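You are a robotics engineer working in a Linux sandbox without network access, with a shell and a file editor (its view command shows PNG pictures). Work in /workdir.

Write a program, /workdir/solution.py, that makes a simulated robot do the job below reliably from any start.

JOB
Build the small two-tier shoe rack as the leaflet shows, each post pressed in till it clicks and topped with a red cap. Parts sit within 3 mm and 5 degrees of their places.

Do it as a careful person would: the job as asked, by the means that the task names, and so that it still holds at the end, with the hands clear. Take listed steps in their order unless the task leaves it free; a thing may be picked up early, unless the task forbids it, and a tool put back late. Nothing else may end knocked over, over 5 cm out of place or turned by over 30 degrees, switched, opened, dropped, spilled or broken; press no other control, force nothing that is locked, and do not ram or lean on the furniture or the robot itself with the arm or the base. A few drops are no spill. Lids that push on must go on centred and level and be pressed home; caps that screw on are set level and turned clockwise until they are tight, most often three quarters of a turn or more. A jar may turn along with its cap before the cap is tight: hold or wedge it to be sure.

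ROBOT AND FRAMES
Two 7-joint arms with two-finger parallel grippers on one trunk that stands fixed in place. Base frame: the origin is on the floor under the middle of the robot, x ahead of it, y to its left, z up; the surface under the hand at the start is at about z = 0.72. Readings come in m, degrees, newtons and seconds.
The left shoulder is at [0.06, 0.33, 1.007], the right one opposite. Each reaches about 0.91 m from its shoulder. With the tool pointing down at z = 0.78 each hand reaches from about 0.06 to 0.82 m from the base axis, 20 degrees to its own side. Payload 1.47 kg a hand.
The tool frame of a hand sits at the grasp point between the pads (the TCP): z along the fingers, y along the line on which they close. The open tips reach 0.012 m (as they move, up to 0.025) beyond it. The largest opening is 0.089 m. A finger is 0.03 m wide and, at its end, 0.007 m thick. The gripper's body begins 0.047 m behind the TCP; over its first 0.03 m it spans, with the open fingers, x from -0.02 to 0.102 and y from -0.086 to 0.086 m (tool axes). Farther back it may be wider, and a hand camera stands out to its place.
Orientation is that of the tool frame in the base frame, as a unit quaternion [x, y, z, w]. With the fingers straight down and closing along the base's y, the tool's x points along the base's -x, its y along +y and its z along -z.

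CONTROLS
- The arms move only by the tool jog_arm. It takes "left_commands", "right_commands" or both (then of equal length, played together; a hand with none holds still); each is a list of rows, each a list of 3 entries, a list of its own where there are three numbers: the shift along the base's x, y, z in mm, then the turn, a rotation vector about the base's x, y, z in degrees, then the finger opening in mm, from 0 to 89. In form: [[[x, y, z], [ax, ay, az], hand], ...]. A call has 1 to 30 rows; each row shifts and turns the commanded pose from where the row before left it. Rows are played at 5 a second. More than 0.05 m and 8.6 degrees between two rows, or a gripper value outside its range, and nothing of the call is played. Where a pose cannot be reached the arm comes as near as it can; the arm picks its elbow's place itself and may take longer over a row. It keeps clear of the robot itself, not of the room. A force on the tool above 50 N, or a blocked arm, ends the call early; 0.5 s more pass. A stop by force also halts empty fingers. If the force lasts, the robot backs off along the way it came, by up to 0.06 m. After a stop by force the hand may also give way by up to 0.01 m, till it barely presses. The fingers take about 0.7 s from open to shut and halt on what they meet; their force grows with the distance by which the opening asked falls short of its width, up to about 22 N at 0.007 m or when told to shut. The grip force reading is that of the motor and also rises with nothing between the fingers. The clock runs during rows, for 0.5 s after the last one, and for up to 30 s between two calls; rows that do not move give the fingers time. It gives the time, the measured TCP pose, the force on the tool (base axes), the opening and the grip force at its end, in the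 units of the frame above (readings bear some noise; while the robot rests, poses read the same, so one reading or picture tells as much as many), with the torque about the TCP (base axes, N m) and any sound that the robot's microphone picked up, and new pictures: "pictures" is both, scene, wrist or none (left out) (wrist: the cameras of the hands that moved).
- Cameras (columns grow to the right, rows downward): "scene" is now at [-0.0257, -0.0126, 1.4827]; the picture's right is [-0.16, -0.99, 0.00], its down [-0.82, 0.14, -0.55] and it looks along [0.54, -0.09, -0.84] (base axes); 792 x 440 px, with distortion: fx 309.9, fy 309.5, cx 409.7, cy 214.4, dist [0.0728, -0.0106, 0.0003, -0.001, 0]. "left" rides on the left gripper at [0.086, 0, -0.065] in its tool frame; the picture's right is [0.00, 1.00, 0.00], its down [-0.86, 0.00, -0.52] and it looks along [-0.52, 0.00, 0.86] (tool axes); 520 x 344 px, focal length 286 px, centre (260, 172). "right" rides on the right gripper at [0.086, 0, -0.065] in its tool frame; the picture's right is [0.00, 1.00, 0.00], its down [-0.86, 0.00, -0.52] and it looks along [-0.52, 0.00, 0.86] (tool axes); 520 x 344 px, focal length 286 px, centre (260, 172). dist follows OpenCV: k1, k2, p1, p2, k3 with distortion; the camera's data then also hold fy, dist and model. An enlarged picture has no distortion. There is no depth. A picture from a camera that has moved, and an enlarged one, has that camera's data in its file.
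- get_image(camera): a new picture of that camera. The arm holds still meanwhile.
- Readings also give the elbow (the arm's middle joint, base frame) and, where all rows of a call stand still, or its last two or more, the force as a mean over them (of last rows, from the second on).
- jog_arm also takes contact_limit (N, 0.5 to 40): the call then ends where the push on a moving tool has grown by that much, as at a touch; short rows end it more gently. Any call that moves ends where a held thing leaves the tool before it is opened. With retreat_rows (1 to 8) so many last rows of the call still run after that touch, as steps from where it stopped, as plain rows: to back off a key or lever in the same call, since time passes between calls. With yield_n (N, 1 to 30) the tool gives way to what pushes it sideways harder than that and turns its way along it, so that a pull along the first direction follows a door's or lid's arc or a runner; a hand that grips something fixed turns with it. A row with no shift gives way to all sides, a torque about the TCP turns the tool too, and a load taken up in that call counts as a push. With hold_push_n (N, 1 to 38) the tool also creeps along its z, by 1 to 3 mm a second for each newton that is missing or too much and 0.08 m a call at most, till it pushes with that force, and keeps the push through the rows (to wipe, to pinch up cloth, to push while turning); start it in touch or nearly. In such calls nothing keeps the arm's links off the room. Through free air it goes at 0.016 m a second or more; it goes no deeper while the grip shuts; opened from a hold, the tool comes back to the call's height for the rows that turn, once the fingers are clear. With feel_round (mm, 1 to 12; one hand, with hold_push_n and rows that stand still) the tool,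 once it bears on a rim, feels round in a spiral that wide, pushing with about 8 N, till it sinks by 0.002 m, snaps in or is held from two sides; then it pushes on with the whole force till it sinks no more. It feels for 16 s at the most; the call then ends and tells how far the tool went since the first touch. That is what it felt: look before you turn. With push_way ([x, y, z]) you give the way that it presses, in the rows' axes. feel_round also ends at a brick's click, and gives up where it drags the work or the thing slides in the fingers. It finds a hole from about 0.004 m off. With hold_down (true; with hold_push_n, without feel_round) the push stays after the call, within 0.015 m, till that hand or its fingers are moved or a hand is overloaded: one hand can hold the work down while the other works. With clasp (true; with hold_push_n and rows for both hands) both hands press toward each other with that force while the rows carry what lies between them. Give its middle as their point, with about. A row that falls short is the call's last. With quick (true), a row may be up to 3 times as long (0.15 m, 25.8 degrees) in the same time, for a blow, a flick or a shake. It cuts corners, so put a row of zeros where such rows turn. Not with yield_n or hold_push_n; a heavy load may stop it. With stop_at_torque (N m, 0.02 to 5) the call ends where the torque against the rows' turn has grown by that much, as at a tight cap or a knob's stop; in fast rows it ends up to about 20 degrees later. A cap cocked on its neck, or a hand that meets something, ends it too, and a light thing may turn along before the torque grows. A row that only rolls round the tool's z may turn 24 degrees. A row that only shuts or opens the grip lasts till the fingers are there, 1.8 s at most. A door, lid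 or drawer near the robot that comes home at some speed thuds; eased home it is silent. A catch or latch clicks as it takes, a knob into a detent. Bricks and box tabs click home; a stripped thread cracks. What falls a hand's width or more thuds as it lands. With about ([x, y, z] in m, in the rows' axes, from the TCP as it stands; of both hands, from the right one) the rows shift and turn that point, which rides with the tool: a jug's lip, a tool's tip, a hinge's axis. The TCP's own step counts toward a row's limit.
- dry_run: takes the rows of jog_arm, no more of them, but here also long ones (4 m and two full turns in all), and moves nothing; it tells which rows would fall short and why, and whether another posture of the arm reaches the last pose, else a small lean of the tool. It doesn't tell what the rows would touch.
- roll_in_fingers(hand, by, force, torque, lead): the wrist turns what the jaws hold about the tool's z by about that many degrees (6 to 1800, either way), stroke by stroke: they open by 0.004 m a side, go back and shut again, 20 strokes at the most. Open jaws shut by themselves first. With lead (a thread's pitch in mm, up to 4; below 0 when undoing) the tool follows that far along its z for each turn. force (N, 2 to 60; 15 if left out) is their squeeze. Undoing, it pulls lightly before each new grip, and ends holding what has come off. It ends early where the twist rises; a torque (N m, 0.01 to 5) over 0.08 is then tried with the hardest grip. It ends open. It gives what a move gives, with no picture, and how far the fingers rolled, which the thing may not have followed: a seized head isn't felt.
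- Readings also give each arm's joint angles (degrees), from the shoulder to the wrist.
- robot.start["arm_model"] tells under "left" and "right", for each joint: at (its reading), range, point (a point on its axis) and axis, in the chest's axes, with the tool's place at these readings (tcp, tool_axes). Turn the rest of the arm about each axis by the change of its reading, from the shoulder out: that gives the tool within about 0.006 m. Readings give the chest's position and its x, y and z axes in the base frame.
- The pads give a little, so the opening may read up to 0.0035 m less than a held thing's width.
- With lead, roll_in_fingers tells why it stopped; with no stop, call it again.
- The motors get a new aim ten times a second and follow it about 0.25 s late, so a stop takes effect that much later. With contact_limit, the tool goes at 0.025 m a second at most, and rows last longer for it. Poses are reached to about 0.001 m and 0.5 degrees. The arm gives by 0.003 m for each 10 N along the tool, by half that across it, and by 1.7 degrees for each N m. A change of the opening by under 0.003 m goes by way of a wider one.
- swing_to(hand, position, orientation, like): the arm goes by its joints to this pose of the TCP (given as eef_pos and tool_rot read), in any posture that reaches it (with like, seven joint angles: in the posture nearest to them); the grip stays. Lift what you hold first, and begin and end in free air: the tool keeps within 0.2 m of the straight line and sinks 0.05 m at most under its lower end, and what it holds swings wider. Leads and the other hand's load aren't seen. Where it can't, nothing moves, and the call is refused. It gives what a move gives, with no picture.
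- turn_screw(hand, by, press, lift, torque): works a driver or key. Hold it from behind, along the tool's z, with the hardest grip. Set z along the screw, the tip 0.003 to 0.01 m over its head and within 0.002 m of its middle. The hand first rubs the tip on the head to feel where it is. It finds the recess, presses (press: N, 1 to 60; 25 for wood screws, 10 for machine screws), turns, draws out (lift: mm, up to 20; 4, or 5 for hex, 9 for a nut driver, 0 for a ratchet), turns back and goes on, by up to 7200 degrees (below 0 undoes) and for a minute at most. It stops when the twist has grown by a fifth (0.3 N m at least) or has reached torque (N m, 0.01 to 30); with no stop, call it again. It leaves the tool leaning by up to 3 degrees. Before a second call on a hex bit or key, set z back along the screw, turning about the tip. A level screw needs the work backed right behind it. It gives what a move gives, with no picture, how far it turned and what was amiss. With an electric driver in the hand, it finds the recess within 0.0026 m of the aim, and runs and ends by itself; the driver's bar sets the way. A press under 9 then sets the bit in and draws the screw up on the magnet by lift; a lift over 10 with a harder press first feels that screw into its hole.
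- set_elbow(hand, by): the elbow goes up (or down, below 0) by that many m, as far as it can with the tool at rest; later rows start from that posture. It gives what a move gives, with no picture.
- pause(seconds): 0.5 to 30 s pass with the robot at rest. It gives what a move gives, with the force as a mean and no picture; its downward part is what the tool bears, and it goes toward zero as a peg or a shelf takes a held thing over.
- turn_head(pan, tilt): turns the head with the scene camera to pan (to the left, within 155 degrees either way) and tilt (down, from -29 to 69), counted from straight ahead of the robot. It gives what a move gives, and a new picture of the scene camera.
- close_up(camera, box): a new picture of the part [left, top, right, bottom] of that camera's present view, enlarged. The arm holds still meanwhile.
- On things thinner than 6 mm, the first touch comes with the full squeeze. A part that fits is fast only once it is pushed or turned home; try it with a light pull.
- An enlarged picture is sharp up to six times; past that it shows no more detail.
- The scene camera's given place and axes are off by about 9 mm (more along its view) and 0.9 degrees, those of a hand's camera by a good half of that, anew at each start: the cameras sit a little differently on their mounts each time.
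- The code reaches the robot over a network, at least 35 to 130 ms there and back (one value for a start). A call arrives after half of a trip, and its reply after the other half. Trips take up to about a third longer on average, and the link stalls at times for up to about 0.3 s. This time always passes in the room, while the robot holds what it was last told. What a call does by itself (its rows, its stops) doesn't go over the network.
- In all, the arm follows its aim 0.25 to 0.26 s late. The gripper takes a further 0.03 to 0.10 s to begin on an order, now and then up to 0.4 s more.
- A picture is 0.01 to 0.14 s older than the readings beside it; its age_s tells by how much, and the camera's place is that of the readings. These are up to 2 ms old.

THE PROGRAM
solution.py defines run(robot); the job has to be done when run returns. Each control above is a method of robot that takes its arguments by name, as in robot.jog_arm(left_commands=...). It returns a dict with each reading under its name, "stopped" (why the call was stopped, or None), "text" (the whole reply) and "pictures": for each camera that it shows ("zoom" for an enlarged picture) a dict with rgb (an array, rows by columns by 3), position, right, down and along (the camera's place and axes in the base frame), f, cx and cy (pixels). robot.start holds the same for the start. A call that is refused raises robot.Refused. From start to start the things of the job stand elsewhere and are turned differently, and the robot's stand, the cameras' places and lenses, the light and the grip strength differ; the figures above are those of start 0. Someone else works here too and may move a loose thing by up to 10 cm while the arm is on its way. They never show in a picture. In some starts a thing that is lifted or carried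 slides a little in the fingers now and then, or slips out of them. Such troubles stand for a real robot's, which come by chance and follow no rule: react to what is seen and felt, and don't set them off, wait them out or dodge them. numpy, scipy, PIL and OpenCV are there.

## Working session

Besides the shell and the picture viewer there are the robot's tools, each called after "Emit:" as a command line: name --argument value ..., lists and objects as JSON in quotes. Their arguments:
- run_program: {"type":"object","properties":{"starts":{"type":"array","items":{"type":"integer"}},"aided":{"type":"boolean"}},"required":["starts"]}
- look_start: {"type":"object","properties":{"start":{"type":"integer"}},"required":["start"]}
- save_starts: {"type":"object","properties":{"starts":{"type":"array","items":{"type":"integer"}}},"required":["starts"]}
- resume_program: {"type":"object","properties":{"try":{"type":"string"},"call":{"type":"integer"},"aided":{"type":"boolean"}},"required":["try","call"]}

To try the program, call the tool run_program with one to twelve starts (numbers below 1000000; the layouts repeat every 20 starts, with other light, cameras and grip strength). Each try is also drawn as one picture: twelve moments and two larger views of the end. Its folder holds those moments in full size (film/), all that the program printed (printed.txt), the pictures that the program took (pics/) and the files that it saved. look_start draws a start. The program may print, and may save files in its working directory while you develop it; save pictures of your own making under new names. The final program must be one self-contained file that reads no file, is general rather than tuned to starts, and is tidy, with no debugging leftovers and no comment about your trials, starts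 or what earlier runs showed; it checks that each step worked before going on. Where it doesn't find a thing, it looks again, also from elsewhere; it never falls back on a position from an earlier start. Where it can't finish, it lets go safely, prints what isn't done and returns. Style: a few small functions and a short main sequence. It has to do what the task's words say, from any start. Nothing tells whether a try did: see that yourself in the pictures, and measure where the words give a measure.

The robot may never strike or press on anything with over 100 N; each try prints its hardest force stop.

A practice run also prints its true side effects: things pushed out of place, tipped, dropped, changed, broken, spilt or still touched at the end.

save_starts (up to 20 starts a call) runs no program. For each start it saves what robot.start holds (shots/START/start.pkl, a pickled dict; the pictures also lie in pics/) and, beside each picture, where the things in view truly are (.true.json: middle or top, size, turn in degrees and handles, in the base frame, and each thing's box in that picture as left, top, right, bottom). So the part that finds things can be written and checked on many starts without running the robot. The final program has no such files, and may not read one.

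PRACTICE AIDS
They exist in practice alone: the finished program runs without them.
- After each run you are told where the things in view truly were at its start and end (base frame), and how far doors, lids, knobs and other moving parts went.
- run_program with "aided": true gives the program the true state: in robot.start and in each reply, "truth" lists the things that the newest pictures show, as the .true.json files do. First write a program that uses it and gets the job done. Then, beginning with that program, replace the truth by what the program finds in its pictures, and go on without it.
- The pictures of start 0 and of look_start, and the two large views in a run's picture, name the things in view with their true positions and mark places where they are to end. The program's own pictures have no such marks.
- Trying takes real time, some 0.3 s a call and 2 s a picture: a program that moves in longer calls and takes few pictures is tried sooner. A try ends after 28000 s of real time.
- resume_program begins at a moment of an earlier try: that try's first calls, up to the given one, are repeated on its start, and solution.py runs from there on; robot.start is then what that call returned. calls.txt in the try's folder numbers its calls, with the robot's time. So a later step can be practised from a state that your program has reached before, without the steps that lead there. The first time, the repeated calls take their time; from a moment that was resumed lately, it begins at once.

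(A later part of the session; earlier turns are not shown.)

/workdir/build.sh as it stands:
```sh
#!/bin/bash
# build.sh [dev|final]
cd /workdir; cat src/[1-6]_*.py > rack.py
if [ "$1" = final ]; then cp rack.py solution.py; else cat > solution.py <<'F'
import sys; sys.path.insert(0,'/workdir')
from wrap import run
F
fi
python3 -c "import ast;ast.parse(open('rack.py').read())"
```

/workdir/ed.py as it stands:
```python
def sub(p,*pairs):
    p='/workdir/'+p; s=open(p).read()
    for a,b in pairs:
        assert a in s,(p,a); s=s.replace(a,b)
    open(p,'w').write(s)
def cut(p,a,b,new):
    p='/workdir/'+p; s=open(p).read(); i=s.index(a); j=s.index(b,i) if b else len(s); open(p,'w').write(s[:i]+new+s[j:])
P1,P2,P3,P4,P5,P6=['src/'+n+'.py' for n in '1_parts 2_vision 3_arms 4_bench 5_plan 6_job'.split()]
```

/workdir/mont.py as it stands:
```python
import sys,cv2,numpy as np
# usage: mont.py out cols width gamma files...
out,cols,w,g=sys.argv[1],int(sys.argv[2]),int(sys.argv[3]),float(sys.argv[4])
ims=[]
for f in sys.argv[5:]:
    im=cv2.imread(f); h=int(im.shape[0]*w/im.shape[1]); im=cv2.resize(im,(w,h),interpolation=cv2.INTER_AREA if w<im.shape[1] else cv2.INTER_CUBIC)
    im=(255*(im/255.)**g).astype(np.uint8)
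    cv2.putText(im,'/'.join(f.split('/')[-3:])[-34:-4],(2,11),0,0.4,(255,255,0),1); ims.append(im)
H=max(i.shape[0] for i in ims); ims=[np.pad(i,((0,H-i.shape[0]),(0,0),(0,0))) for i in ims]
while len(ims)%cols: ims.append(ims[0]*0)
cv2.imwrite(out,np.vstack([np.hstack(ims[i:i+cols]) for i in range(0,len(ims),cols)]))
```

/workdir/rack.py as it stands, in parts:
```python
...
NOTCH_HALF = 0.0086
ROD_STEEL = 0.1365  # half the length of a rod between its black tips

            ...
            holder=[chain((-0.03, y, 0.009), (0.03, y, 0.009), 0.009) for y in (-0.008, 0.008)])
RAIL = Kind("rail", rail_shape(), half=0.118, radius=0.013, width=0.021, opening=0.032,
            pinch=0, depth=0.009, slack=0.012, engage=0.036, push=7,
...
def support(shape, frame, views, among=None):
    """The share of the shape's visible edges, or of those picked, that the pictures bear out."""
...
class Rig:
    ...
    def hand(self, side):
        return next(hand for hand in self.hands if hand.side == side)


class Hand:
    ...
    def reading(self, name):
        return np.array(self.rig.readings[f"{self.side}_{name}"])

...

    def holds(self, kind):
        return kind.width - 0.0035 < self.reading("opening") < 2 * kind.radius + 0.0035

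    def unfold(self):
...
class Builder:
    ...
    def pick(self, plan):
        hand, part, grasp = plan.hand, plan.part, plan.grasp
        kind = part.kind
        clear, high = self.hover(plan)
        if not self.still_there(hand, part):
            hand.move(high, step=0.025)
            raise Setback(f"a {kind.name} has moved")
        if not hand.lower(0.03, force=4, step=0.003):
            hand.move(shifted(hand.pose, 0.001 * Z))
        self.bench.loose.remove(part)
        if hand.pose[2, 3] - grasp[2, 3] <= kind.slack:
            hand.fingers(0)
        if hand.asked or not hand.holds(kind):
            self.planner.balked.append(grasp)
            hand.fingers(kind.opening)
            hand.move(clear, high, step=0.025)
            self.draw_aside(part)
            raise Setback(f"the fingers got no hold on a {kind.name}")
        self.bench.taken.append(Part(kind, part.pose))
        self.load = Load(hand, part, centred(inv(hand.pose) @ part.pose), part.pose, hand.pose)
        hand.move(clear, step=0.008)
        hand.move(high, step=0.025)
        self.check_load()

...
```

View /workdir/m.jpg

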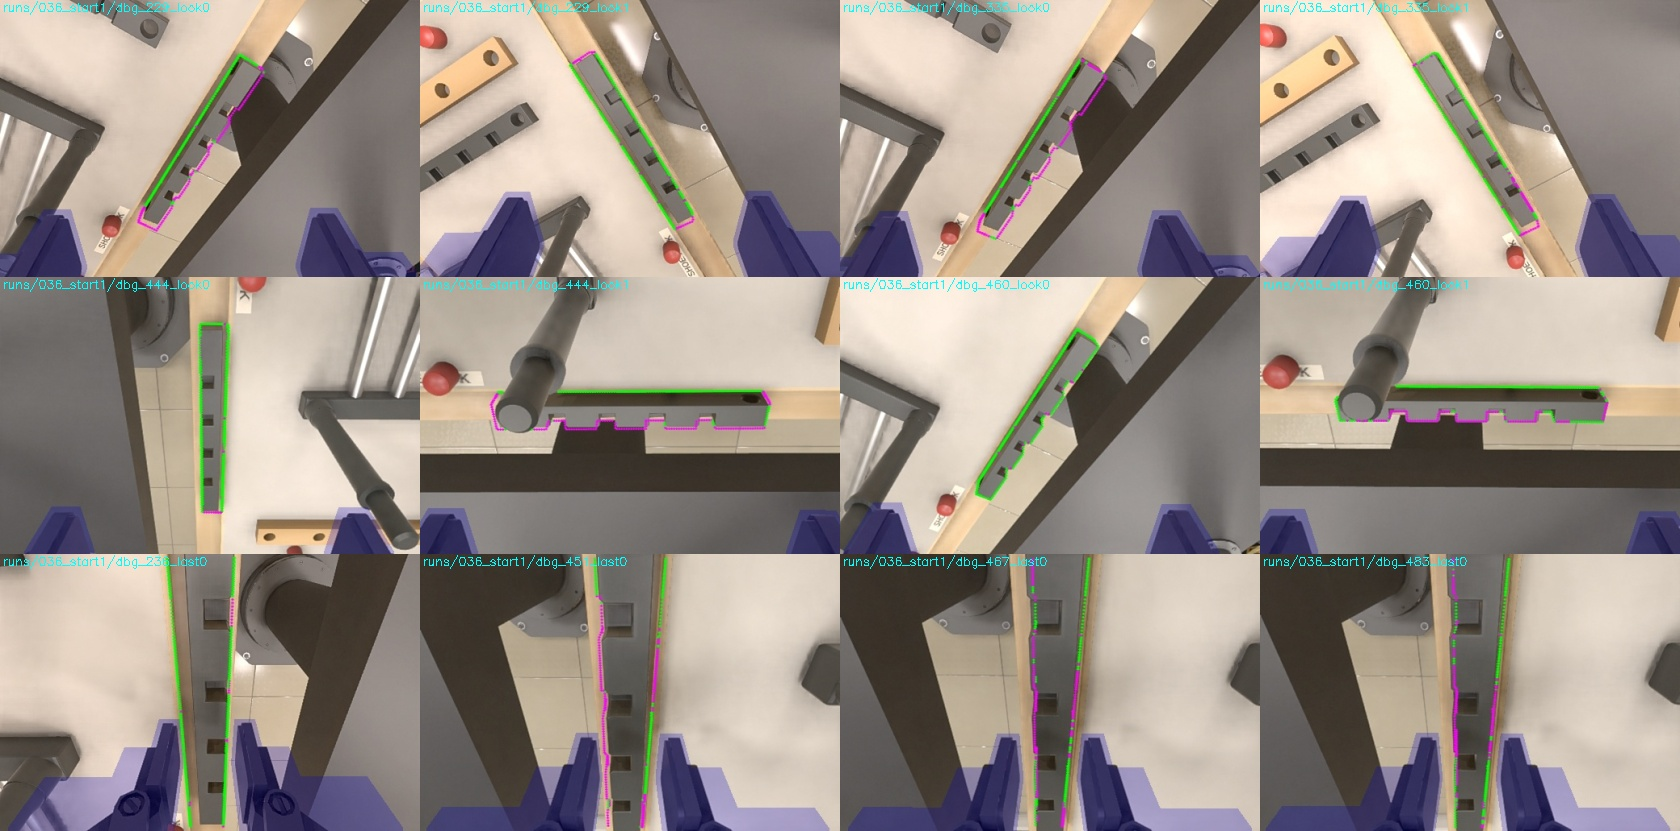

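```bash
cd /workdir; cat > e.py <<'F'
from ed import *
sub(P1,('half=0.118, radius=0.013, width=0.021,','half=0.118, radius=0.013, width=0.0262,'),
 ('ROD_STEEL = 0.1365  # half','RAIL_THICKNESS = 0.022\nROD_STEEL = 0.1365  # half'))
sub(P3,('''    def holds(self, kind):
        return kind.width - 0.0035 < self.reading("opening") < 2 * kind.radius + 0.0035
''','''    def holds(self, part):
        """Whether the opening fits the part as it is thought to lie."""
        least = RAIL_THICKNESS if part.roll % 2 else part.kind.width
        return least - 0.0035 < self.reading("opening") < 2 * part.kind.radius + 0.0035
'''))
sub(P6,('if hand.asked or not hand.holds(kind):','if hand.asked or not hand.holds(part):'),('or not hand.holds(kind):','or not hand.holds(part):'))
F
python3 e.py; grep -n 'holds(' src/*.py; awk 'length>104' src/*.py; ./build.sh final; python3 -m pyflakes solution.py 2>&1 | head; grep -n -i 'debug\|trial\|start [0-9]\|open(\|imwrite\|truth' solution.py; cp solution.py final_037.py; rm -rf src_037; cp -r src src_037
```

```text
src/3_arms.py:197:    def holds(self, part):
src/6_job.py:212:        if hand.asked or not hand.holds(part):
src/6_job.py:238:        if share < 0.35 or not hand.holds(part):
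        faces = [support(part.shape, part.pose, [view], lambda e: e.points[:, 0] * s > kind.half - 0.001)
python3.13: No module named pyflakes
```

```bash
cd /workdir; cat > e.py <<'F'
from ed import *
sub(P2,('''        faces = [support(part.shape, part.pose, [view], lambda e: e.points[:, 0] * s > kind.half - 0.001)
                 for s in (-1, 1)]
''','''        faces = [support(part.shape, part.pose, [view],
                         lambda e: sign * e.points[:, 0] > kind.half - 0.001) for sign in (-1, 1)]
'''))
F
python3 e.py; ./build.sh final; python3 - <<'F'
import ast,re,collections
s=open('/workdir/solution.py').read(); t=ast.parse(s); W=collections.Counter(re.findall(r'\w+',s))
for n in ast.walk(t):
    names=[]
    if isinstance(n,(ast.FunctionDef,ast.ClassDef)): names=[n.name]
    if isinstance(n,ast.Name) and isinstance(n.ctx,ast.Store): names=[n.id]
    if isinstance(n,(ast.Import,ast.ImportFrom)): names=[a.asname or a.name for a in n.names]
    if isinstance(n,ast.Attribute) and isinstance(n.ctx,ast.Store): names=[n.attr]
    for x in names:
        if W[x]<2: print('unused',x)
for f in ast.walk(t):
    if isinstance(f,ast.FunctionDef):
        st={n.id for n in ast.walk(f) if isinstance(n,ast.Name) and isinstance(n.ctx,ast.Store)}|{a.arg for a in f.args.args}; ld={n.id for n in ast.walk(f) if isinstance(n,ast.Name) and isinstance(n.ctx,ast.Load)}
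        if st-ld-{'_','self'}: print(f.name,st-ld-{'_'})
F
cp solution.py final_037.py; rm -rf src_037; cp -r src src_037; wc -l solution.py
```

```text
rack_shape {'bodies'}
1858 solution.py
```

Emit:
run_program --starts '[118,119,120,121,122,123,124,125,126,127,128,129]'

```text
start 118: the program ran to its end; ended at 1048 s after 657 calls; force stops 0; side effects: none; picture: runs/037_start118/film.png
truly, at the start (base frame, m): notched rail middle [0.51, -0.19, 0.742], turned -90.0 degrees; notched rail middle [0.667, -0.278, 0.741], turned -85.0 degrees; steel rod middle [0.49, 0.236, 0.747], turned 0.0 degrees; steel rod middle [0.49, 0.286, 0.747], turned 0.0 degrees; steel rod middle [0.49, 0.336, 0.747], turned 0.0 degrees; steel rod middle [0.49, 0.386, 0.747], turned 0.0 degrees; red end cap middle [0.519, 0.201, 0.742], turned 99.0 degrees; red end cap middle [0.338, 0.203, 0.742], turned -83.0 degrees; red end cap middle [0.342, -0.327, 0.742], turned 62.0 degrees; red end cap middle [0.351, -0.038, 0.742], turned -77.0 degrees; round post middle [0.39, -0.325, 0.813], turned -90.0 degrees; round post middle [0.46, -0.325, 0.813], turned -90.0 degrees; round post middle [0.53, -0.325, 0.813], turned -90.0 degrees; round post middle [0.6, -0.325, 0.813], turned -90.0 degrees; yellow duster middle [0.635, -0.548, 0.74], its own corners [[0.68, -0.452, 0.73], [0.65, -0.538, 0.72], [0.607, -0.64, 0.729], [0.625, -0.658, 0.747]], 19% lying open; lower tier middle [0.52, 0.02, 0.752], turned -90.0 degrees
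truly, at the end (base frame, m): notched rail middle [0.52, 0.158, 0.894], turned -90.0 degrees; notched rail middle [0.518, -0.122, 0.894], turned 90.0 degrees; steel rod middle [0.453, 0.017, 0.898], turned -90.0 degrees; steel rod middle [0.585, 0.018, 0.898], turned -90.0 degrees; steel rod middle [0.541, 0.019, 0.898], turned -90.0 degrees; steel rod middle [0.497, 0.018, 0.898], turned -90.0 degrees; red end cap middle [0.415, 0.158, 0.917], turned 10.0 degrees; red end cap middle [0.624, 0.157, 0.917], turned 156.0 degrees; red end cap middle [0.623, -0.123, 0.917], turned 60.0 degrees; red end cap middle [0.412, -0.122, 0.917], turned 46.0 degrees; round post middle [0.624, 0.157, 0.838], turned -45.0 degrees; round post middle [0.414, 0.159, 0.838], turned -30.0 degrees; round post middle [0.413, -0.121, 0.838], turned -75.0 degrees; round post middle [0.623, -0.123, 0.838], turned -30.0 degrees
Trying again: a cap has slipped out.
Trying again: a cap lies where the fingers cannot take it.
Trying again: a cap would not go in.
The shoe rack is built.

start 119: the program ran to its end; ended at 1161 s after 642 calls; force stops 0; side effects: none; picture: runs/037_start119/film.png
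truly, at the start (base frame, m): notched rail middle [0.461, -0.199, 0.742], turned 93.0 degrees; notched rail middle [0.399, -0.333, 0.742], turned -85.0 degrees; steel rod middle [0.44, 0.286, 0.747], turned 0.0 degrees; steel rod middle [0.44, 0.336, 0.747], turned 0.0 degrees; steel rod middle [0.44, 0.386, 0.747], turned 0.0 degrees; steel rod middle [0.44, 0.436, 0.747], turned 0.0 degrees; red end cap middle [0.274, 0.19, 0.742], turned -7.0 degrees; red end cap middle [0.301, 0.09, 0.742], turned -166.0 degrees; red end cap middle [0.281, -0.06, 0.742], turned 10.0 degrees; red end cap middle [0.294, -0.19, 0.742], turned -169.0 degrees; round post middle [0.34, -0.275, 0.813], turned -90.0 degrees; round post middle [0.41, -0.275, 0.813], turned -90.0 degrees; round post middle [0.48, -0.275, 0.813], turned -90.0 degrees; round post middle [0.55, -0.275, 0.813], turned -90.0 degrees; lower tier middle [0.47, 0.07, 0.752], turned -90.0 degrees; shoe rack work board middle [0.44, 0.07, 0.734], turned -90.0 degrees
truly, at the end (base frame, m): notched rail middle [0.471, 0.212, 0.894], turned -90.0 degrees; notched rail middle [0.469, -0.068, 0.894], turned 90.0 degrees; steel rod middle [0.404, 0.072, 0.898], turned -90.0 degrees; steel rod middle [0.536, 0.072, 0.898], turned -90.0 degrees; steel rod middle [0.492, 0.071, 0.897], turned -90.0 degrees; steel rod middle [0.448, 0.073, 0.897], turned -90.0 degrees; red end cap middle [0.336, 0.212, 0.743], turned 142.0 degrees; red end cap middle [0.576, 0.212, 0.917], turned -106.0 degrees; red end cap middle [0.574, -0.069, 0.917], turned -21.0 degrees; red end cap middle [0.366, 0.213, 0.917], turned 84.0 degrees; round post middle [0.576, 0.212, 0.838], turned -23.0 degrees; round post middle [0.366, 0.213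, 0.838], turned -73.0 degrees; round post middle [0.364, -0.067, 0.838], turned -60.0 degrees; round post middle [0.574, -0.068, 0.838], turned -76.0 degrees
Trying again: a cap has slipped out.
Trying again: a cap lies where the fingers cannot take it.
Trying again: a cap lies where the fingers cannot take it.
Trying again: a cap lies where the fingers cannot take it.
Trying again: a cap lies where the fingers cannot take it.
Trying again: a cap lies where the fingers cannot take it.
Trying again: a cap lies where the fingers cannot take it.
Trying again: a cap lies where the fingers cannot take it.
Trying again: a cap lies where the fingers cannot take it.
Trying again: a cap lies where the fingers cannot take it.
Trying again: a cap lies where the fingers cannot take it.
Trying again: a cap lies where the fingers cannot take it.
Trying again: a cap lies where the fingers cannot take it.
Stopped: a cap lies where the fingers cannot take it.
Not fitted: 1 cap(s)

start 120: the program ran to its end; ended at 787 s after 519 calls; force stops 0; side effects: none; picture: runs/037_start120/film.png
truly, at the start (base frame, m): notched rail middle [0.382, -0.469, 0.742], turned 85.0 degrees; notched rail middle [0.514, -0.332, 0.742], turned 92.0 degrees; steel rod middle [0.44, 0.186, 0.747], turned 0.0 degrees; steel rod middle [0.44, 0.236, 0.747], turned 0.0 degrees; steel rod middle [0.44, 0.286, 0.747], turned 0.0 degrees; steel rod middle [0.44, 0.336, 0.747], turned 0.0 degrees; red end cap middle [0.275, -0.033, 0.742], turned -86.0 degrees; red end cap middle [0.304, 0.107, 0.742], turned -153.0 degrees; red end cap middle [0.314, -0.11, 0.742], turned -21.0 degrees; red end cap middle [0.298, -0.249, 0.742], turned -161.0 degrees; round post middle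 [0.34, -0.375, 0.813], turned -90.0 degrees; round post middle [0.41, -0.375, 0.813], turned -90.0 degrees; round post middle [0.48, -0.375, 0.813], turned -90.0 degrees; round post middle [0.55, -0.375, 0.813], turned -90.0 degrees; lower tier middle [0.47, -0.03, 0.752], turned -90.0 degrees; shoe rack work board middle [0.44, -0.03, 0.734], turned -90.0 degrees
truly, at the end (base frame, m): notched rail middle [0.469, 0.109, 0.894], turned -90.0 degrees; notched rail middle [0.468, -0.171, 0.894], turned 90.0 degrees; steel rod middle [0.403, -0.03, 0.898], turned -90.0 degrees; steel rod middle [0.535, -0.031, 0.897], turned -90.0 degrees; steel rod middle [0.491, -0.031, 0.898], turned -90.0 degrees; steel rod middle [0.447, -0.031, 0.898], turned -90.0 degrees; red end cap middle [0.574, 0.109, 0.917], turned -26.0 degrees; red end cap middle [0.364, -0.171, 0.917], turned -18.0 degrees; red end cap middle [0.573, -0.171, 0.917], turned -158.0 degrees; red end cap middle [0.364, 0.109, 0.917], turned -177.0 degrees; round post middle [0.364, 0.109, 0.838], turned -16.0 degrees; round post middle [0.364, -0.171, 0.838], turned -61.0 degrees; round post middle [0.574, 0.109, 0.838], turned -45.0 degrees; round post middle [0.574, -0.171, 0.838], turned -120.0 degrees
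Trying again: a rail shows no notches.
The shoe rack is built.

start 121: the program ran to its end; ended at 775 s after 517 calls; force stops 0; side effects: none; picture: runs/037_start121/film.png
truly, at the start (base frame, m): notched rail middle [0.396, -0.093, 0.742], turned 81.0 degrees; notched rail middle [0.46, -0.155, 0.742], turned 90.0 degrees; steel rod middle [0.44, 0.336, 0.747], turned 0.0 degrees; steel rod middle [0.44, 0.386, 0.747], turned 0.0 degrees; steel rod middle [0.44, 0.436, 0.747], turned 0.0 degrees; steel rod middle [0.44, 0.486, 0.747], turned 0.0 degrees; red end cap middle [0.292, 0.244, 0.742], turned 38.0 degrees; red end cap middle [0.29, 0.303, 0.742], turned -3.0 degrees; red end cap middle [0.291, 0.101, 0.742], turned 103.0 degrees; red end cap middle [0.387, -0.278, 0.742], turned 56.0 degrees; round post middle [0.34, -0.225, 0.813], turned -90.0 degrees; round post middle [0.41, -0.225, 0.813], turned -90.0 degrees; round post middle [0.48, -0.225, 0.813], turned -90.0 degrees; round post middle [0.55, -0.225, 0.813], turned -90.0 degrees; leaflet middle [0.751, 0.145, 0.853], turned -101.0 degrees; lower tier middle [0.47, 0.12, 0.752], turned -90.0 degrees
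truly, at the end (base frame, m): notched rail middle [0.469, 0.259, 0.894], turned -90.0 degrees; notched rail middle [0.47, -0.021, 0.894], turned 90.0 degrees; steel rod middle [0.404, 0.118, 0.897], turned -90.0 degrees; steel rod middle [0.536, 0.12, 0.898], turned -90.0 degrees; steel rod middle [0.492, 0.12, 0.898], turned -90.0 degrees; steel rod middle [0.448, 0.119, 0.898], turned -90.0 degrees; red end cap middle [0.575, -0.02, 0.917], turned -19.0 degrees; red end cap middle [0.365, -0.021, 0.917], turned -123.0 degrees; red end cap middle [0.574, 0.26, 0.917], turned 147.0 degrees; red end cap middle [0.364, 0.259, 0.917], turned -18.0 degrees; round post middle [0.364, 0.259, 0.838], turned 0.0 degrees; round post middle [0.574, 0.26, 0.838], turned -89.0 degrees; round post middle [0.365, -0.021, 0.838], turned -104.0 degrees
The shoe rack is built.

start 122: the program ran to its end; ended at 789 s after 542 calls; force stops 0; side effects: none; picture: runs/037_start122/film.png
truly, at the start (base frame, m): notched rail middle [0.478, -0.297, 0.742], turned 90.0 degrees; notched rail middle [0.51, -0.427, 0.742], turned -85.0 degrees; steel rod middle [0.44, 0.186, 0.747], turned 0.0 degrees; steel rod middle [0.44, 0.236, 0.747], turned 0.0 degrees; steel rod middle [0.44, 0.286, 0.747], turned 0.0 degrees; steel rod middle [0.44, 0.336, 0.747], turned 0.0 degrees; red end cap middle [0.305, -0.07, 0.742], turned -116.0 degrees; red end cap middle [0.314, 0.142, 0.742], turned 52.0 degrees; red end cap middle [0.287, -0.301, 0.742], turned 133.0 degrees; red end cap middle [0.498, -0.229, 0.742], turned -156.0 degrees; round post middle [0.34, -0.375, 0.813], turned -90.0 degrees; round post middle [0.41, -0.375, 0.813], turned -90.0 degrees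; round post middle [0.48, -0.375, 0.813], turned -90.0 degrees; round post middle [0.55, -0.375, 0.813], turned -90.0 degrees; lower tier middle [0.47, -0.03, 0.752], turned -90.0 degrees; shoe rack work board middle [0.44, -0.03, 0.734], turned -90.0 degrees
truly, at the end (base frame, m): notched rail middle [0.47, 0.11, 0.894], turned -90.0 degrees; notched rail middle [0.472, -0.17, 0.894], turned 90.0 degrees; steel rod middle [0.406, -0.031, 0.898], turned -90.0 degrees; steel rod middle [0.537, -0.029, 0.898], turned -90.0 degrees; steel rod middle [0.493, -0.03, 0.898], turned -90.0 degrees; steel rod middle [0.449, -0.03, 0.898], turned -90.0 degrees; red end cap middle [0.575, 0.11, 0.917], turned -24.0 degrees; red end cap middle [0.366, -0.171, 0.917], turned -105.0 degrees; red end cap middle [0.365, 0.11, 0.917], turned 179.0 degrees; red end cap middle [0.577, -0.169, 0.917], turned -66.0 degrees; round post middle [0.365, 0.11, 0.838], turned 15.0 degrees; round post middle [0.367, -0.171, 0.838], turned -90.0 degrees; round post middle [0.575, 0.111, 0.838], turned 31.0 degrees; round post middle [0.577, -0.169, 0.838], turned -119.0 degrees
Trying again: a cap has moved.
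The shoe rack is built.

start 123: the program ran to its end; ended at 738 s after 509 calls; force stops 0; side effects: none; picture: runs/037_start123/film.png
truly, at the start (base frame, m): notched rail middle [0.401, -0.404, 0.742], turned 84.0 degrees; notched rail middle [0.46, -0.255, 0.742], turned 90.0 degrees; steel rod middle [0.44, 0.236, 0.747], turned 0.0 degrees; steel rod middle [0.44, 0.286, 0.747], turned 0.0 degrees; steel rod middle [0.44, 0.336, 0.747], turned 0.0 degrees; steel rod middle [0.44, 0.386, 0.747], turned 0.0 degrees; red end cap middle [0.315, 0.157, 0.742], turned 41.0 degrees; red end cap middle [0.279, -0.252, 0.742], turned -88.0 degrees; red end cap middle [0.3, -0.107, 0.742], turned 93.0 degrees; red end cap middle [0.291, -0.187, 0.742], turned 141.0 degrees; round post middle [0.34, -0.325, 0.813], turned -90.0 degrees; round post middle [0.41, -0.325, 0.813], turned -90.0 degrees; round post middle [0.48, -0.325, 0.813], turned -90.0 degrees; round post middle [0.55, -0.325, 0.813], turned -90.0 degrees; lower tier middle [0.47, 0.02, 0.752], turned -90.0 degrees; shoe rack work board middle [0.44, 0.02, 0.734], turned -90.0 degrees
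truly, at the end (base frame, m): notched rail middle [0.47, -0.12, 0.894], turned 90.0 degrees; notched rail middle [0.469, 0.161, 0.894], turned -90.0 degrees; steel rod middle [0.404, 0.021, 0.898], turned -90.0 degrees; steel rod middle [0.536, 0.021, 0.898], turned -90.0 degrees; steel rod middle [0.492, 0.02, 0.898], turned -90.0 degrees; steel rod middle [0.448, 0.02, 0.897], turned -90.0 degrees; red end cap middle [0.365, -0.12, 0.917], turned -139.0 degrees; red end cap middle [0.364, 0.16, 0.917], turned -102.0 degrees; red end cap middle [0.575, -0.119, 0.917], turned -27.0 degrees; red end cap middle [0.574, 0.161, 0.917], turned -159.0 degrees; round post middle [0.364, 0.16, 0.838], turned -75.0 degrees; round post middle [0.365, -0.12, 0.838], turned -15.0 degrees; round post middle [0.574, 0.161, 0.838], turned -45.0 degrees; round post middle [0.575, -0.119, 0.838], turned -104.0 degrees
The shoe rack is built.

start 124: the program ran to its end; ended at 749 s after 518 calls; force stops 0; side effects: none; picture: runs/037_start124/film.png
truly, at the start (base frame, m): notched rail middle [0.383, -0.34, 0.742], turned 84.0 degrees; notched rail middle [0.46, -0.205, 0.742], turned 90.0 degrees; steel rod middle [0.44, 0.286, 0.747], turned 0.0 degrees; steel rod middle [0.44, 0.336, 0.747], turned 0.0 degrees; steel rod middle [0.44, 0.386, 0.747], turned 0.0 degrees; steel rod middle [0.44, 0.436, 0.747], turned 0.0 degrees; red end cap middle [0.352, 0.249, 0.742], turned 85.0 degrees; red end cap middle [0.295, 0.095, 0.742], turned -112.0 degrees; red end cap middle [0.276, -0.06, 0.742], turned -162.0 degrees; red end cap middle [0.504, -0.139, 0.742], turned 111.0 degrees; round post middle [0.34, -0.275, 0.813], turned -90.0 degrees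; round post middle [0.41, -0.275, 0.813], turned -90.0 degrees; round post middle [0.48, -0.275, 0.813], turned -90.0 degrees; round post middle [0.55, -0.275, 0.813], turned -90.0 degrees; lower tier middle [0.47, 0.07, 0.752], turned -90.0 degrees; shoe rack work board middle [0.44, 0.07, 0.734], turned -90.0 degrees
truly, at the end (base frame, m): notched rail middle [0.469, -0.069, 0.894], turned 90.0 degrees; notched rail middle [0.471, 0.211, 0.894], turned -90.0 degrees; steel rod middle [0.404, 0.071, 0.897], turned -91.0 degrees; steel rod middle [0.536, 0.071, 0.898], turned -91.0 degrees; steel rod middle [0.492, 0.071, 0.898], turned -91.0 degrees; steel rod middle [0.448, 0.072, 0.897], turned -91.0 degrees; red end cap middle [0.365, -0.069, 0.917], turned -21.0 degrees; red end cap middle [0.577, 0.21, 0.917], turned -52.0 degrees; red end cap middle [0.367, 0.212, 0.917], turned -13.0 degrees; red end cap middle [0.574, -0.07, 0.917], turned -174.0 degrees; round post middle [0.576, 0.21, 0.838], turned -16.0 degrees; round post middle [0.366, 0.211, 0.838], turned -61.0 degrees; round post middle [0.364, -0.069, 0.838], turned -16.0 degrees; round post middle [0.574, -0.07, 0.838], turned -91.0 degrees
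The shoe rack is built.

start 125: the program ran to its end; ended at 730 s after 508 calls; force stops 0; side effects: none; picture: runs/037_start125/film.png
truly, at the start (base frame, m): notched rail middle [0.51, -0.19, 0.742], turned -90.0 degrees; notched rail middle [0.675, -0.255, 0.741], turned 79.0 degrees; steel rod middle [0.49, 0.236, 0.747], turned 0.0 degrees; steel rod middle [0.49, 0.286, 0.747], turned 0.0 degrees; steel rod middle [0.49, 0.336, 0.747], turned 0.0 degrees; steel rod middle [0.49, 0.386, 0.747], turned 0.0 degrees; red end cap middle [0.331, 0.118, 0.742], turned -175.0 degrees; red end cap middle [0.336, 0.194, 0.742], turned -105.0 degrees; red end cap middle [0.369, 0.02, 0.742], turned 73.0 degrees; red end cap middle [0.347, -0.112, 0.742], turned -38.0 degrees; round post middle [0.39, -0.325, 0.813], turned -90.0 degrees; round post middle [0.46, -0.325, 0.813], turned -90.0 degrees; round post middle [0.53, -0.325, 0.813], turned -90.0 degrees; round post middle [0.6, -0.325, 0.813], turned -90.0 degrees; lower tier middle [0.52, 0.02, 0.752], turned -90.0 degrees; shoe rack work board middle [0.49, 0.02, 0.734], turned -90.0 degrees
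truly, at the end (base frame, m): notched rail middle [0.52, 0.161, 0.894], turned -90.0 degrees; notched rail middle [0.52, -0.119, 0.894], turned 90.0 degrees; steel rod middle [0.454, 0.02, 0.898], turned -90.0 degrees; steel rod middle [0.586, 0.02, 0.898], turned -90.0 degrees; steel rod middle [0.542, 0.021, 0.897], turned -90.0 degrees; steel rod middle [0.498, 0.021, 0.898], turned -90.0 degrees; red end cap middle [0.625, 0.161, 0.917], turned -55.0 degrees; red end cap middle [0.625, -0.119, 0.917], turned 136.0 degrees; red end cap middle [0.415, 0.161, 0.917], turned 163.0 degrees; red end cap middle [0.415, -0.119, 0.917], turned 157.0 degrees; round post middle [0.625, 0.161, 0.838], turned -44.0 degrees; round post middle [0.415, 0.161, 0.838], turned -75.0 degrees; round post middle [0.415, -0.119, 0.838], turned -15.0 degrees; round post middle [0.625, -0.119, 0.838], turned -105.0 degrees
The shoe rack is built.

start 126: the program ran to its end; ended at 802 s after 511 calls; force stops 0; side effects: none; picture: runs/037_start126/film.png
truly, at the start (base frame, m): notched rail middle [0.46, -0.24, 0.742], turned -90.0 degrees; notched rail middle [0.537, -0.47, 0.742], turned -96.0 degrees; steel rod middle [0.44, 0.186, 0.747], turned 0.0 degrees; steel rod middle [0.44, 0.236, 0.747], turned 0.0 degrees; steel rod middle [0.44, 0.286, 0.747], turned 0.0 degrees; steel rod middle [0.44, 0.336, 0.747], turned 0.0 degrees; red end cap middle [0.283, 0.061, 0.742], turned 178.0 degrees; red end cap middle [0.304, -0.283, 0.742], turned 41.0 degrees; red end cap middle [0.317, 0.144, 0.742], turned 143.0 degrees; red end cap middle [0.287, -0.185, 0.742], turned 57.0 degrees; round post middle [0.34, -0.375, 0.813], turned -90.0 degrees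; round post middle [0.41, -0.375, 0.813], turned -90.0 degrees; round post middle [0.48, -0.375, 0.813], turned -90.0 degrees; round post middle [0.55, -0.375, 0.813], turned -90.0 degrees; lower tier middle [0.47, -0.03, 0.752], turned -90.0 degrees; shoe rack work board middle [0.44, -0.03, 0.734], turned -90.0 degrees
truly, at the end (base frame, m): notched rail middle [0.471, 0.11, 0.894], turned -90.0 degrees; notched rail middle [0.471, -0.17, 0.894], turned 90.0 degrees; steel rod middle [0.405, -0.031, 0.898], turned -90.0 degrees; steel rod middle [0.537, -0.03, 0.898], turned -90.0 degrees; steel rod middle [0.492, -0.031, 0.897], turned -90.0 degrees; steel rod middle [0.449, -0.03, 0.898], turned -90.0 degrees; red end cap middle [0.576, 0.111, 0.917], turned -62.0 degrees; red end cap middle [0.366, 0.111, 0.917], turned 26.0 degrees; red end cap middle [0.366, -0.17, 0.917], turned -52.0 degrees; red end cap middle [0.575, -0.17, 0.917], turned 103.0 degrees; round post middle [0.366, 0.11, 0.838], turned -60.0 degrees; round post middle [0.366, -0.17, 0.838], turned -105.0 degrees; round post middle [0.576, 0.11, 0.838], turned -45.0 degrees; round post middle [0.576, -0.17, 0.838], turned -120.0 degrees
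The shoe rack is built.

start 127: the program ran to its end; ended at 758 s after 517 calls; force stops 0; side effects: none; picture: runs/037_start127/film.png
truly, at the start (base frame, m): notched rail middle [0.41, -0.14, 0.742], turned -90.0 degrees; notched rail middle [0.469, -0.227, 0.742], turned 89.0 degrees; steel rod middle [0.39, 0.286, 0.747], turned 0.0 degrees; steel rod middle [0.39, 0.336, 0.747], turned 0.0 degrees; steel rod middle [0.39, 0.386, 0.747], turned 0.0 degrees; steel rod middle [0.39, 0.436, 0.747], turned 0.0 degrees; red end cap middle [0.232, -0.147, 0.742], turned 178.0 degrees; red end cap middle [0.241, 0.211, 0.742], turned -179.0 degrees; red end cap middle [0.29, -0.228, 0.742], turned 38.0 degrees; red end cap middle [0.266, 0.032, 0.742], turned -69.0 degrees; round post middle [0.29, -0.275, 0.813], turned -90.0 degrees; round post middle [0.36, -0.275, 0.813], turned -90.0 degrees; round post middle [0.43, -0.275, 0.813], turned -90.0 degrees; round post middle [0.5, -0.275, 0.813], turned -90.0 degrees; lower tier middle [0.42, 0.07, 0.752], turned -90.0 degrees; shoe rack work board middle [0.39, 0.07, 0.734], turned -90.0 degrees
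truly, at the end (base frame, m): notched rail middle [0.421, 0.211, 0.894], turned -90.0 degrees; notched rail middle [0.42, -0.069, 0.894], turned 90.0 degrees; steel rod middle [0.355, 0.072, 0.898], turned -90.0 degrees; steel rod middle [0.486, 0.071, 0.897], turned -90.0 degrees; steel rod middle [0.442, 0.072, 0.898], turned -90.0 degrees; steel rod middle [0.398, 0.071, 0.898], turned -90.0 degrees; red end cap middle [0.316, 0.211, 0.917], turned 103.0 degrees; red end cap middle [0.315, -0.068, 0.917], turned -74.0 degrees; red end cap middle [0.525, -0.069, 0.917], turned -49.0 degrees; red end cap middle [0.525, 0.211, 0.917], turned 37.0 degrees; round post middle [0.315, 0.211, 0.838], turned 15.0 degrees; round post middle [0.525, 0.211, 0.838], turned -90.0 degrees; round post middle [0.315, -0.069, 0.838], turned -45.0 degrees; round post middle [0.525, -0.069, 0.838], turned -30.0 degrees; yellow duster middle [0.535, -0.498, 0.74], its own corners [[0.58, -0.402, 0.73], [0.55, -0.488, 0.72], [0.507, -0.59, 0.729], [0.526, -0.608, 0.747]], 19% lying open
The shoe rack is built.

start 128: the program ran to its end; ended at 839 s after 572 calls; force stops 0; side effects: none; picture: runs/037_start128/film.png
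truly, at the start (base frame, m): notched rail middle [0.41, -0.14, 0.742], turned -90.0 degrees; notched rail middle [0.41, -0.205, 0.742], turned 90.0 degrees; steel rod middle [0.39, 0.286, 0.747], turned 0.0 degrees; steel rod middle [0.39, 0.336, 0.747], turned 0.0 degrees; steel rod middle [0.39, 0.386, 0.747], turned 0.0 degrees; steel rod middle [0.39, 0.436, 0.747], turned 0.0 degrees; red end cap middle [0.227, 0.155, 0.742], turned -1.0 degrees; red end cap middle [0.252, 0.061, 0.742], turned 152.0 degrees; red end cap middle [0.251, 0.006, 0.742], turned -5.0 degrees; red end cap middle [0.298, -0.319, 0.742], turned 162.0 degrees; round post middle [0.29, -0.275, 0.813], turned -90.0 degrees; round post middle [0.36, -0.275, 0.813], turned -90.0 degrees; round post middle [0.43, -0.275, 0.813], turned -90.0 degrees; round post middle [0.5, -0.275, 0.813], turned -90.0 degrees; lower tier middle [0.42, 0.07, 0.752], turned -90.0 degrees; shoe rack work board middle [0.39, 0.07, 0.734], turned -90.0 degrees
truly, at the end (base frame, m): notched rail middle [0.421, 0.211, 0.894], turned -90.0 degrees; notched rail middle [0.42, -0.069, 0.894], turned 90.0 degrees; steel rod middle [0.355, 0.071, 0.898], turned -90.0 degrees; steel rod middle [0.487, 0.07, 0.897], turned -90.0 degrees; steel rod middle [0.442, 0.071, 0.898], turned -90.0 degrees; steel rod middle [0.399, 0.071, 0.898], turned -90.0 degrees; red end cap middle [0.525, -0.07, 0.917], turned 43.0 degrees; red end cap middle [0.526, 0.21, 0.917], turned -149.0 degrees; red end cap middle [0.316, 0.211, 0.917], turned 84.0 degrees; red end cap middle [0.315, -0.069, 0.917], turned 72.0 degrees; round post middle [0.316, 0.211, 0.838], turned -61.0 degrees; round post middle [0.526, 0.21, 0.838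], turned -90.0 degrees; round post middle [0.315, -0.069, 0.838], turned -45.0 degrees; round post middle [0.525, -0.07, 0.838], turned -91.0 degrees; yellow duster middle [0.535, -0.498, 0.74], its own corners [[0.58, -0.402, 0.73], [0.55, -0.488, 0.72], [0.507, -0.59, 0.729], [0.526, -0.608, 0.747]], 19% lying open
The shoe rack is built.

start 129: the program ran to its end; ended at 860 s after 562 calls; force stops 0; side effects: none; picture: runs/037_start129/film.png
truly, at the start (base frame, m): notched rail middle [0.736, -0.228, 0.742], turned 92.0 degrees; notched rail middle [0.733, -0.28, 0.742], turned 87.0 degrees; steel rod middle [0.59, 0.236, 0.747], turned 0.0 degrees; steel rod middle [0.59, 0.286, 0.747], turned 0.0 degrees; steel rod middle [0.59, 0.336, 0.747], turned 0.0 degrees; steel rod middle [0.59, 0.386, 0.747], turned 0.0 degrees; red end cap middle [0.445, -0.153, 0.742], turned -52.0 degrees; red end cap middle [0.459, -0.066, 0.742], turned 162.0 degrees; red end cap middle [0.453, 0.099, 0.742], turned 89.0 degrees; red end cap middle [0.436, 0.197, 0.742], turned 155.0 degrees; round post middle [0.49, -0.325, 0.813], turned -90.0 degrees; round post middle [0.56, -0.325, 0.813], turned -90.0 degrees; round post middle [0.63, -0.325, 0.813], turned -90.0 degrees; round post middle [0.7, -0.325, 0.813], turned -90.0 degrees; lower tier middle [0.62, 0.02, 0.752], turned -90.0 degrees; shoe rack work board middle [0.59, 0.02, 0.734], turned -90.0 degrees
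truly, at the end (base frame, m): notched rail middle [0.621, -0.12, 0.894], turned 91.0 degrees; notched rail middle [0.618, 0.161, 0.894], turned -89.0 degrees; steel rod middle [0.554, 0.018, 0.898], turned -89.0 degrees; steel rod middle [0.686, 0.02, 0.898], turned -89.0 degrees; steel rod middle [0.642, 0.022, 0.898], turned -89.0 degrees; steel rod middle [0.598, 0.019, 0.898], turned -89.0 degrees; red end cap middle [0.726, -0.119, 0.917], turned -127.0 degrees; red end cap middle [0.516, -0.121, 0.917], turned -4.0 degrees; red end cap middle [0.513, 0.159, 0.917], turned -105.0 degrees; red end cap middle [0.722, 0.161, 0.917], turned 141.0 degrees; round post middle [0.723, 0.162, 0.838], turned -44.0 degrees; round post middle [0.513, 0.159, 0.838], turned -44.0 degrees; round post middle [0.516, -0.121, 0.838], turned -29.0 degrees; round post middle [0.726, -0.118, 0.838], turned -74.0 degrees
The shoe rack is built.
```

```bash
cd /workdir; ls runs/037_start119; ls runs/037_start119/pics | tail -12; tail -32 runs/037_start119/calls.txt | cut -c1-170
```

```text
calls.txt
film
film.png
pics
printed.txt
solution.py
686_zoom.json
686_zoom.png
690_zoom.json
690_zoom.png
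691_zoom.json
691_zoom.png
692_zoom.json
692_zoom.png
694_zoom.json
694_zoom.png
696_zoom.json
696_zoom.png
611 1047.6 s close_up
612 1049.9 s jog_arm
613 1050.0 s close_up
614 1065.7 s jog_arm
615 1067.7 s swing_to
616 1067.9 s close_up
617 1068.2 s close_up
618 1068.5 s close_up
619 1072.4 s jog_arm
620 1072.5 s close_up
621 1079.2 s jog_arm
622 1080.2 s jog_arm
623 1080.3 s close_up
624 1099.0 s jog_arm
625 1099.2 s close_up
626 1099.6 s close_up
627 1099.8 s close_up
628 1104.3 s jog_arm
629 1104.4 s close_up
630 1111.1 s jog_arm
631 1113.9 s jog_arm
632 1114.0 s close_up
633 1134.7 s jog_arm
634 1135.7 s jog_arm
635 1135.9 s close_up
636 1136.2 s close_up
637 1136.5 s close_up
638 1141.2 s jog_arm
639 1141.4 s close_up
640 1144.2 s jog_arm
641 1144.3 s close_up
642 1161.1 s jog_arm
```

View /workdir/runs/037_start119/film.png

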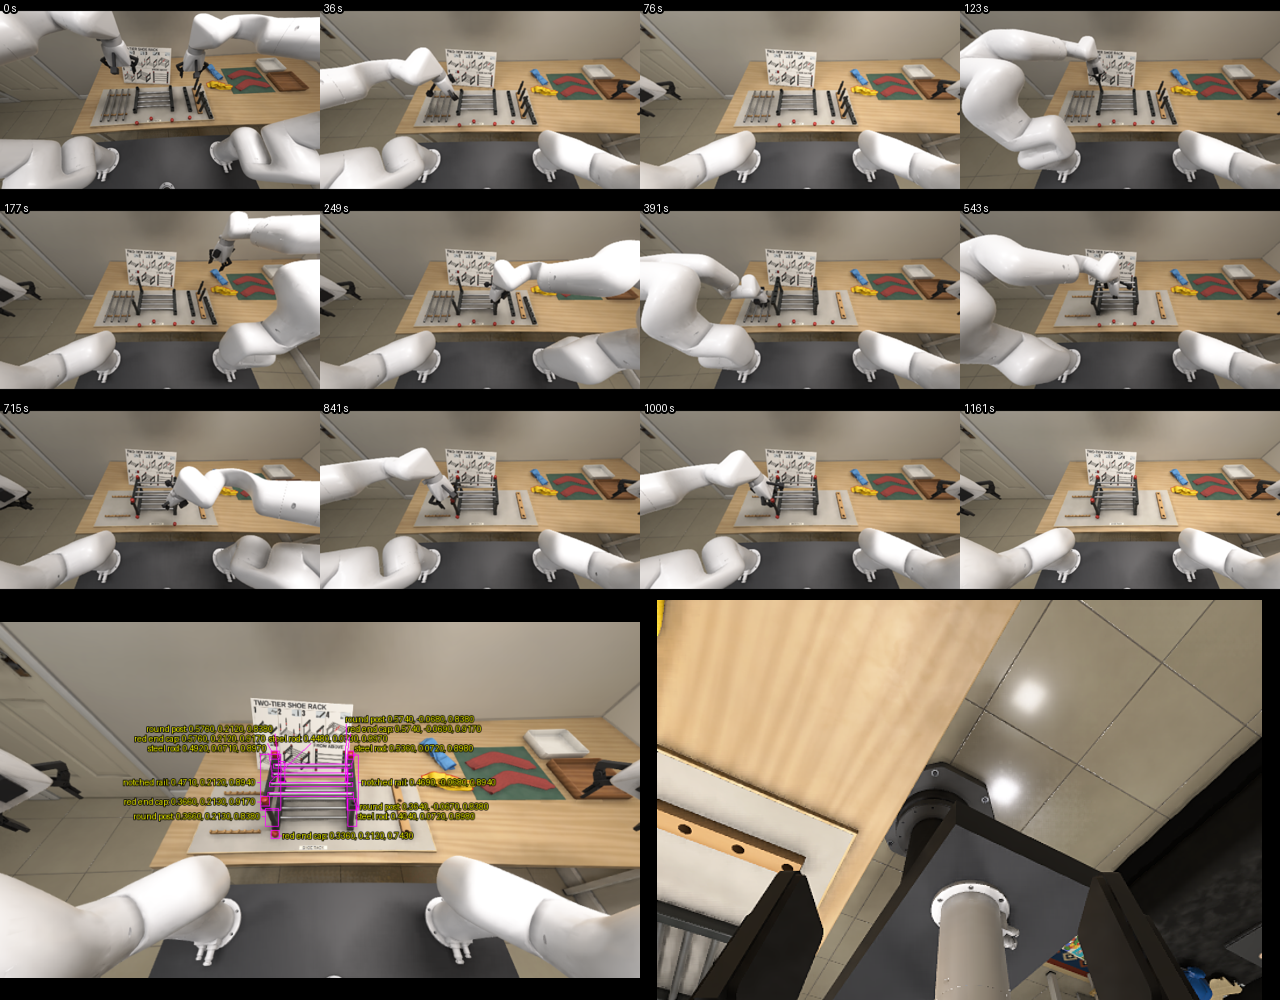

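```bash
cd /workdir; cat mc.py | head -50; python3 mont.py m.jpg 3 520 1 runs/037_start119/pics/69{2,4,6}_zoom.png
```

```text
"""mc.py case N: planning feasibility for parts in random places."""
import os; os.environ['OMP_NUM_THREADS']=os.environ['OPENBLAS_NUM_THREADS']='1'
from off import *
import glob,multiprocessing as mp
wrap.OUT=open('/dev/null','w')
if not os.path.exists('states.pkl'):
    S={}
    for f in sorted(glob.glob('runs/*/calls.pkl')):
        lay=int(f.split('/')[1].split('start')[1])%20; taken={}; mine={}
        try: C=pickle.load(open(f,'rb'))
        except Exception: continue
        for c in C:
            s=c[3]
            if not s or s['rack'] is None or s.get('origin') is None: continue
            for k,p in s['loose']:
                if k in('post','rod'): taken[k,round(p[0,3]/.035),round(p[1,3]/.035)]=(k,p)
            if not s['load'] and len(s['loose'])==14-len(s['built']) and s['leaflet'] is not None: mine.setdefault(len(s['built']),dict(s,taken=list(taken.values())))
        if len(mine)>=max(10,len(S.get(lay,(0,{}))[1])): S[lay]=(C[0][2],mine)
    pickle.dump(S,open('states.pkl','wb'))
RUNS=pickle.load(open('states.pkl','rb'))
def bench_at(entry,count):
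    if count not in entry[1]: return None
    class Rb: start=entry[0]
    b=Builder(Rb); restore(b,entry[1][count]); return b
CASES={'rail':(RAIL,(4,5)),'cap':(CAP,(10,12,13)),'lcap':(CAP,(10,13)),'ucap':(CAP,(10,13)),'lpost':(POST,(0,2,3)),'rod':(ROD,(6,8,9)),'drail':(RAIL,(4,5))}
def job(a):
    case,lay,seed=a; rng=np.random.default_rng(seed); kind,counts=CASES[case]
    b=bench_at(RUNS[lay],counts[rng.integers(len(counts))])
    if b is None: return None
    B=b.bench; L=B.loose_parts(kind); p=L[rng.integers(len(L))]; old=p.pose; o=B.origin[:3,3]
    for _ in range(200):
        ang=rng.uniform(0,7); d=rng.uniform(0.03 if seed>=100 else 0,.1)*(seed>=100)
        xy=old[:2,3]+d*np.array([np.cos(ang),np.sin(ang)])
        if case in('rail','cap'): T=pose(turn=rng.uniform(-12,12)*(seed>=100)*Z)@shifted(old,-old[:3,3])
        else:
            T=pose(turn=rng.uniform(0,360)*Z) if case!='ucap' else inv(UPRIGHT)
            if rng.random()<.6: xy=o[:2]+rng.uniform((-.24,-.45),(.13,.45))
        on=-.215<xy[0]-o[0]<.135 and -.43<xy[1]-o[1]<.45
        p.pose=shifted(T,(*xy,B.board+(0.0108 if kind is RAIL else kind.radius)-(0 if on else .011)))
        mine,oth=p.balls(),B.balls(but=p); g=(norm(mine[:,None,:3]-oth[:,:3],axis=-1)-mine[:,None,3]-oth[:,3]).min()
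        if xy[0]>o[0]-.26 and g>.002: break
    if os.environ.get('GET'): return b,p
    t=time.time()
    try:
        pl,via=b.choose(p,equivalents(kind,[B.rack@kind.seats[B.next_seat()[1]]])); res=pl.cost+(100 if via is not None else 0)
    except Setback: res=np.inf
    vp=sum(np.isfinite(b.planner.viewpoints(h,p.pose[:3,3],part=p)[1]).sum() for h in b.rig.hands)
    return lay,seed,len(B.built),res,vp,mm(p.pose[:3,3]-o),round(np.degrees(np.arctan2(p.pose[1,0],p.pose[0,0]))),mm(g),round(time.time()-t,1)
if __name__=='__main__':
    case,N=sys.argv[1],int(sys.argv[2]); base=int(sys.argv[3]) if len(sys.argv)>3 else 100
```

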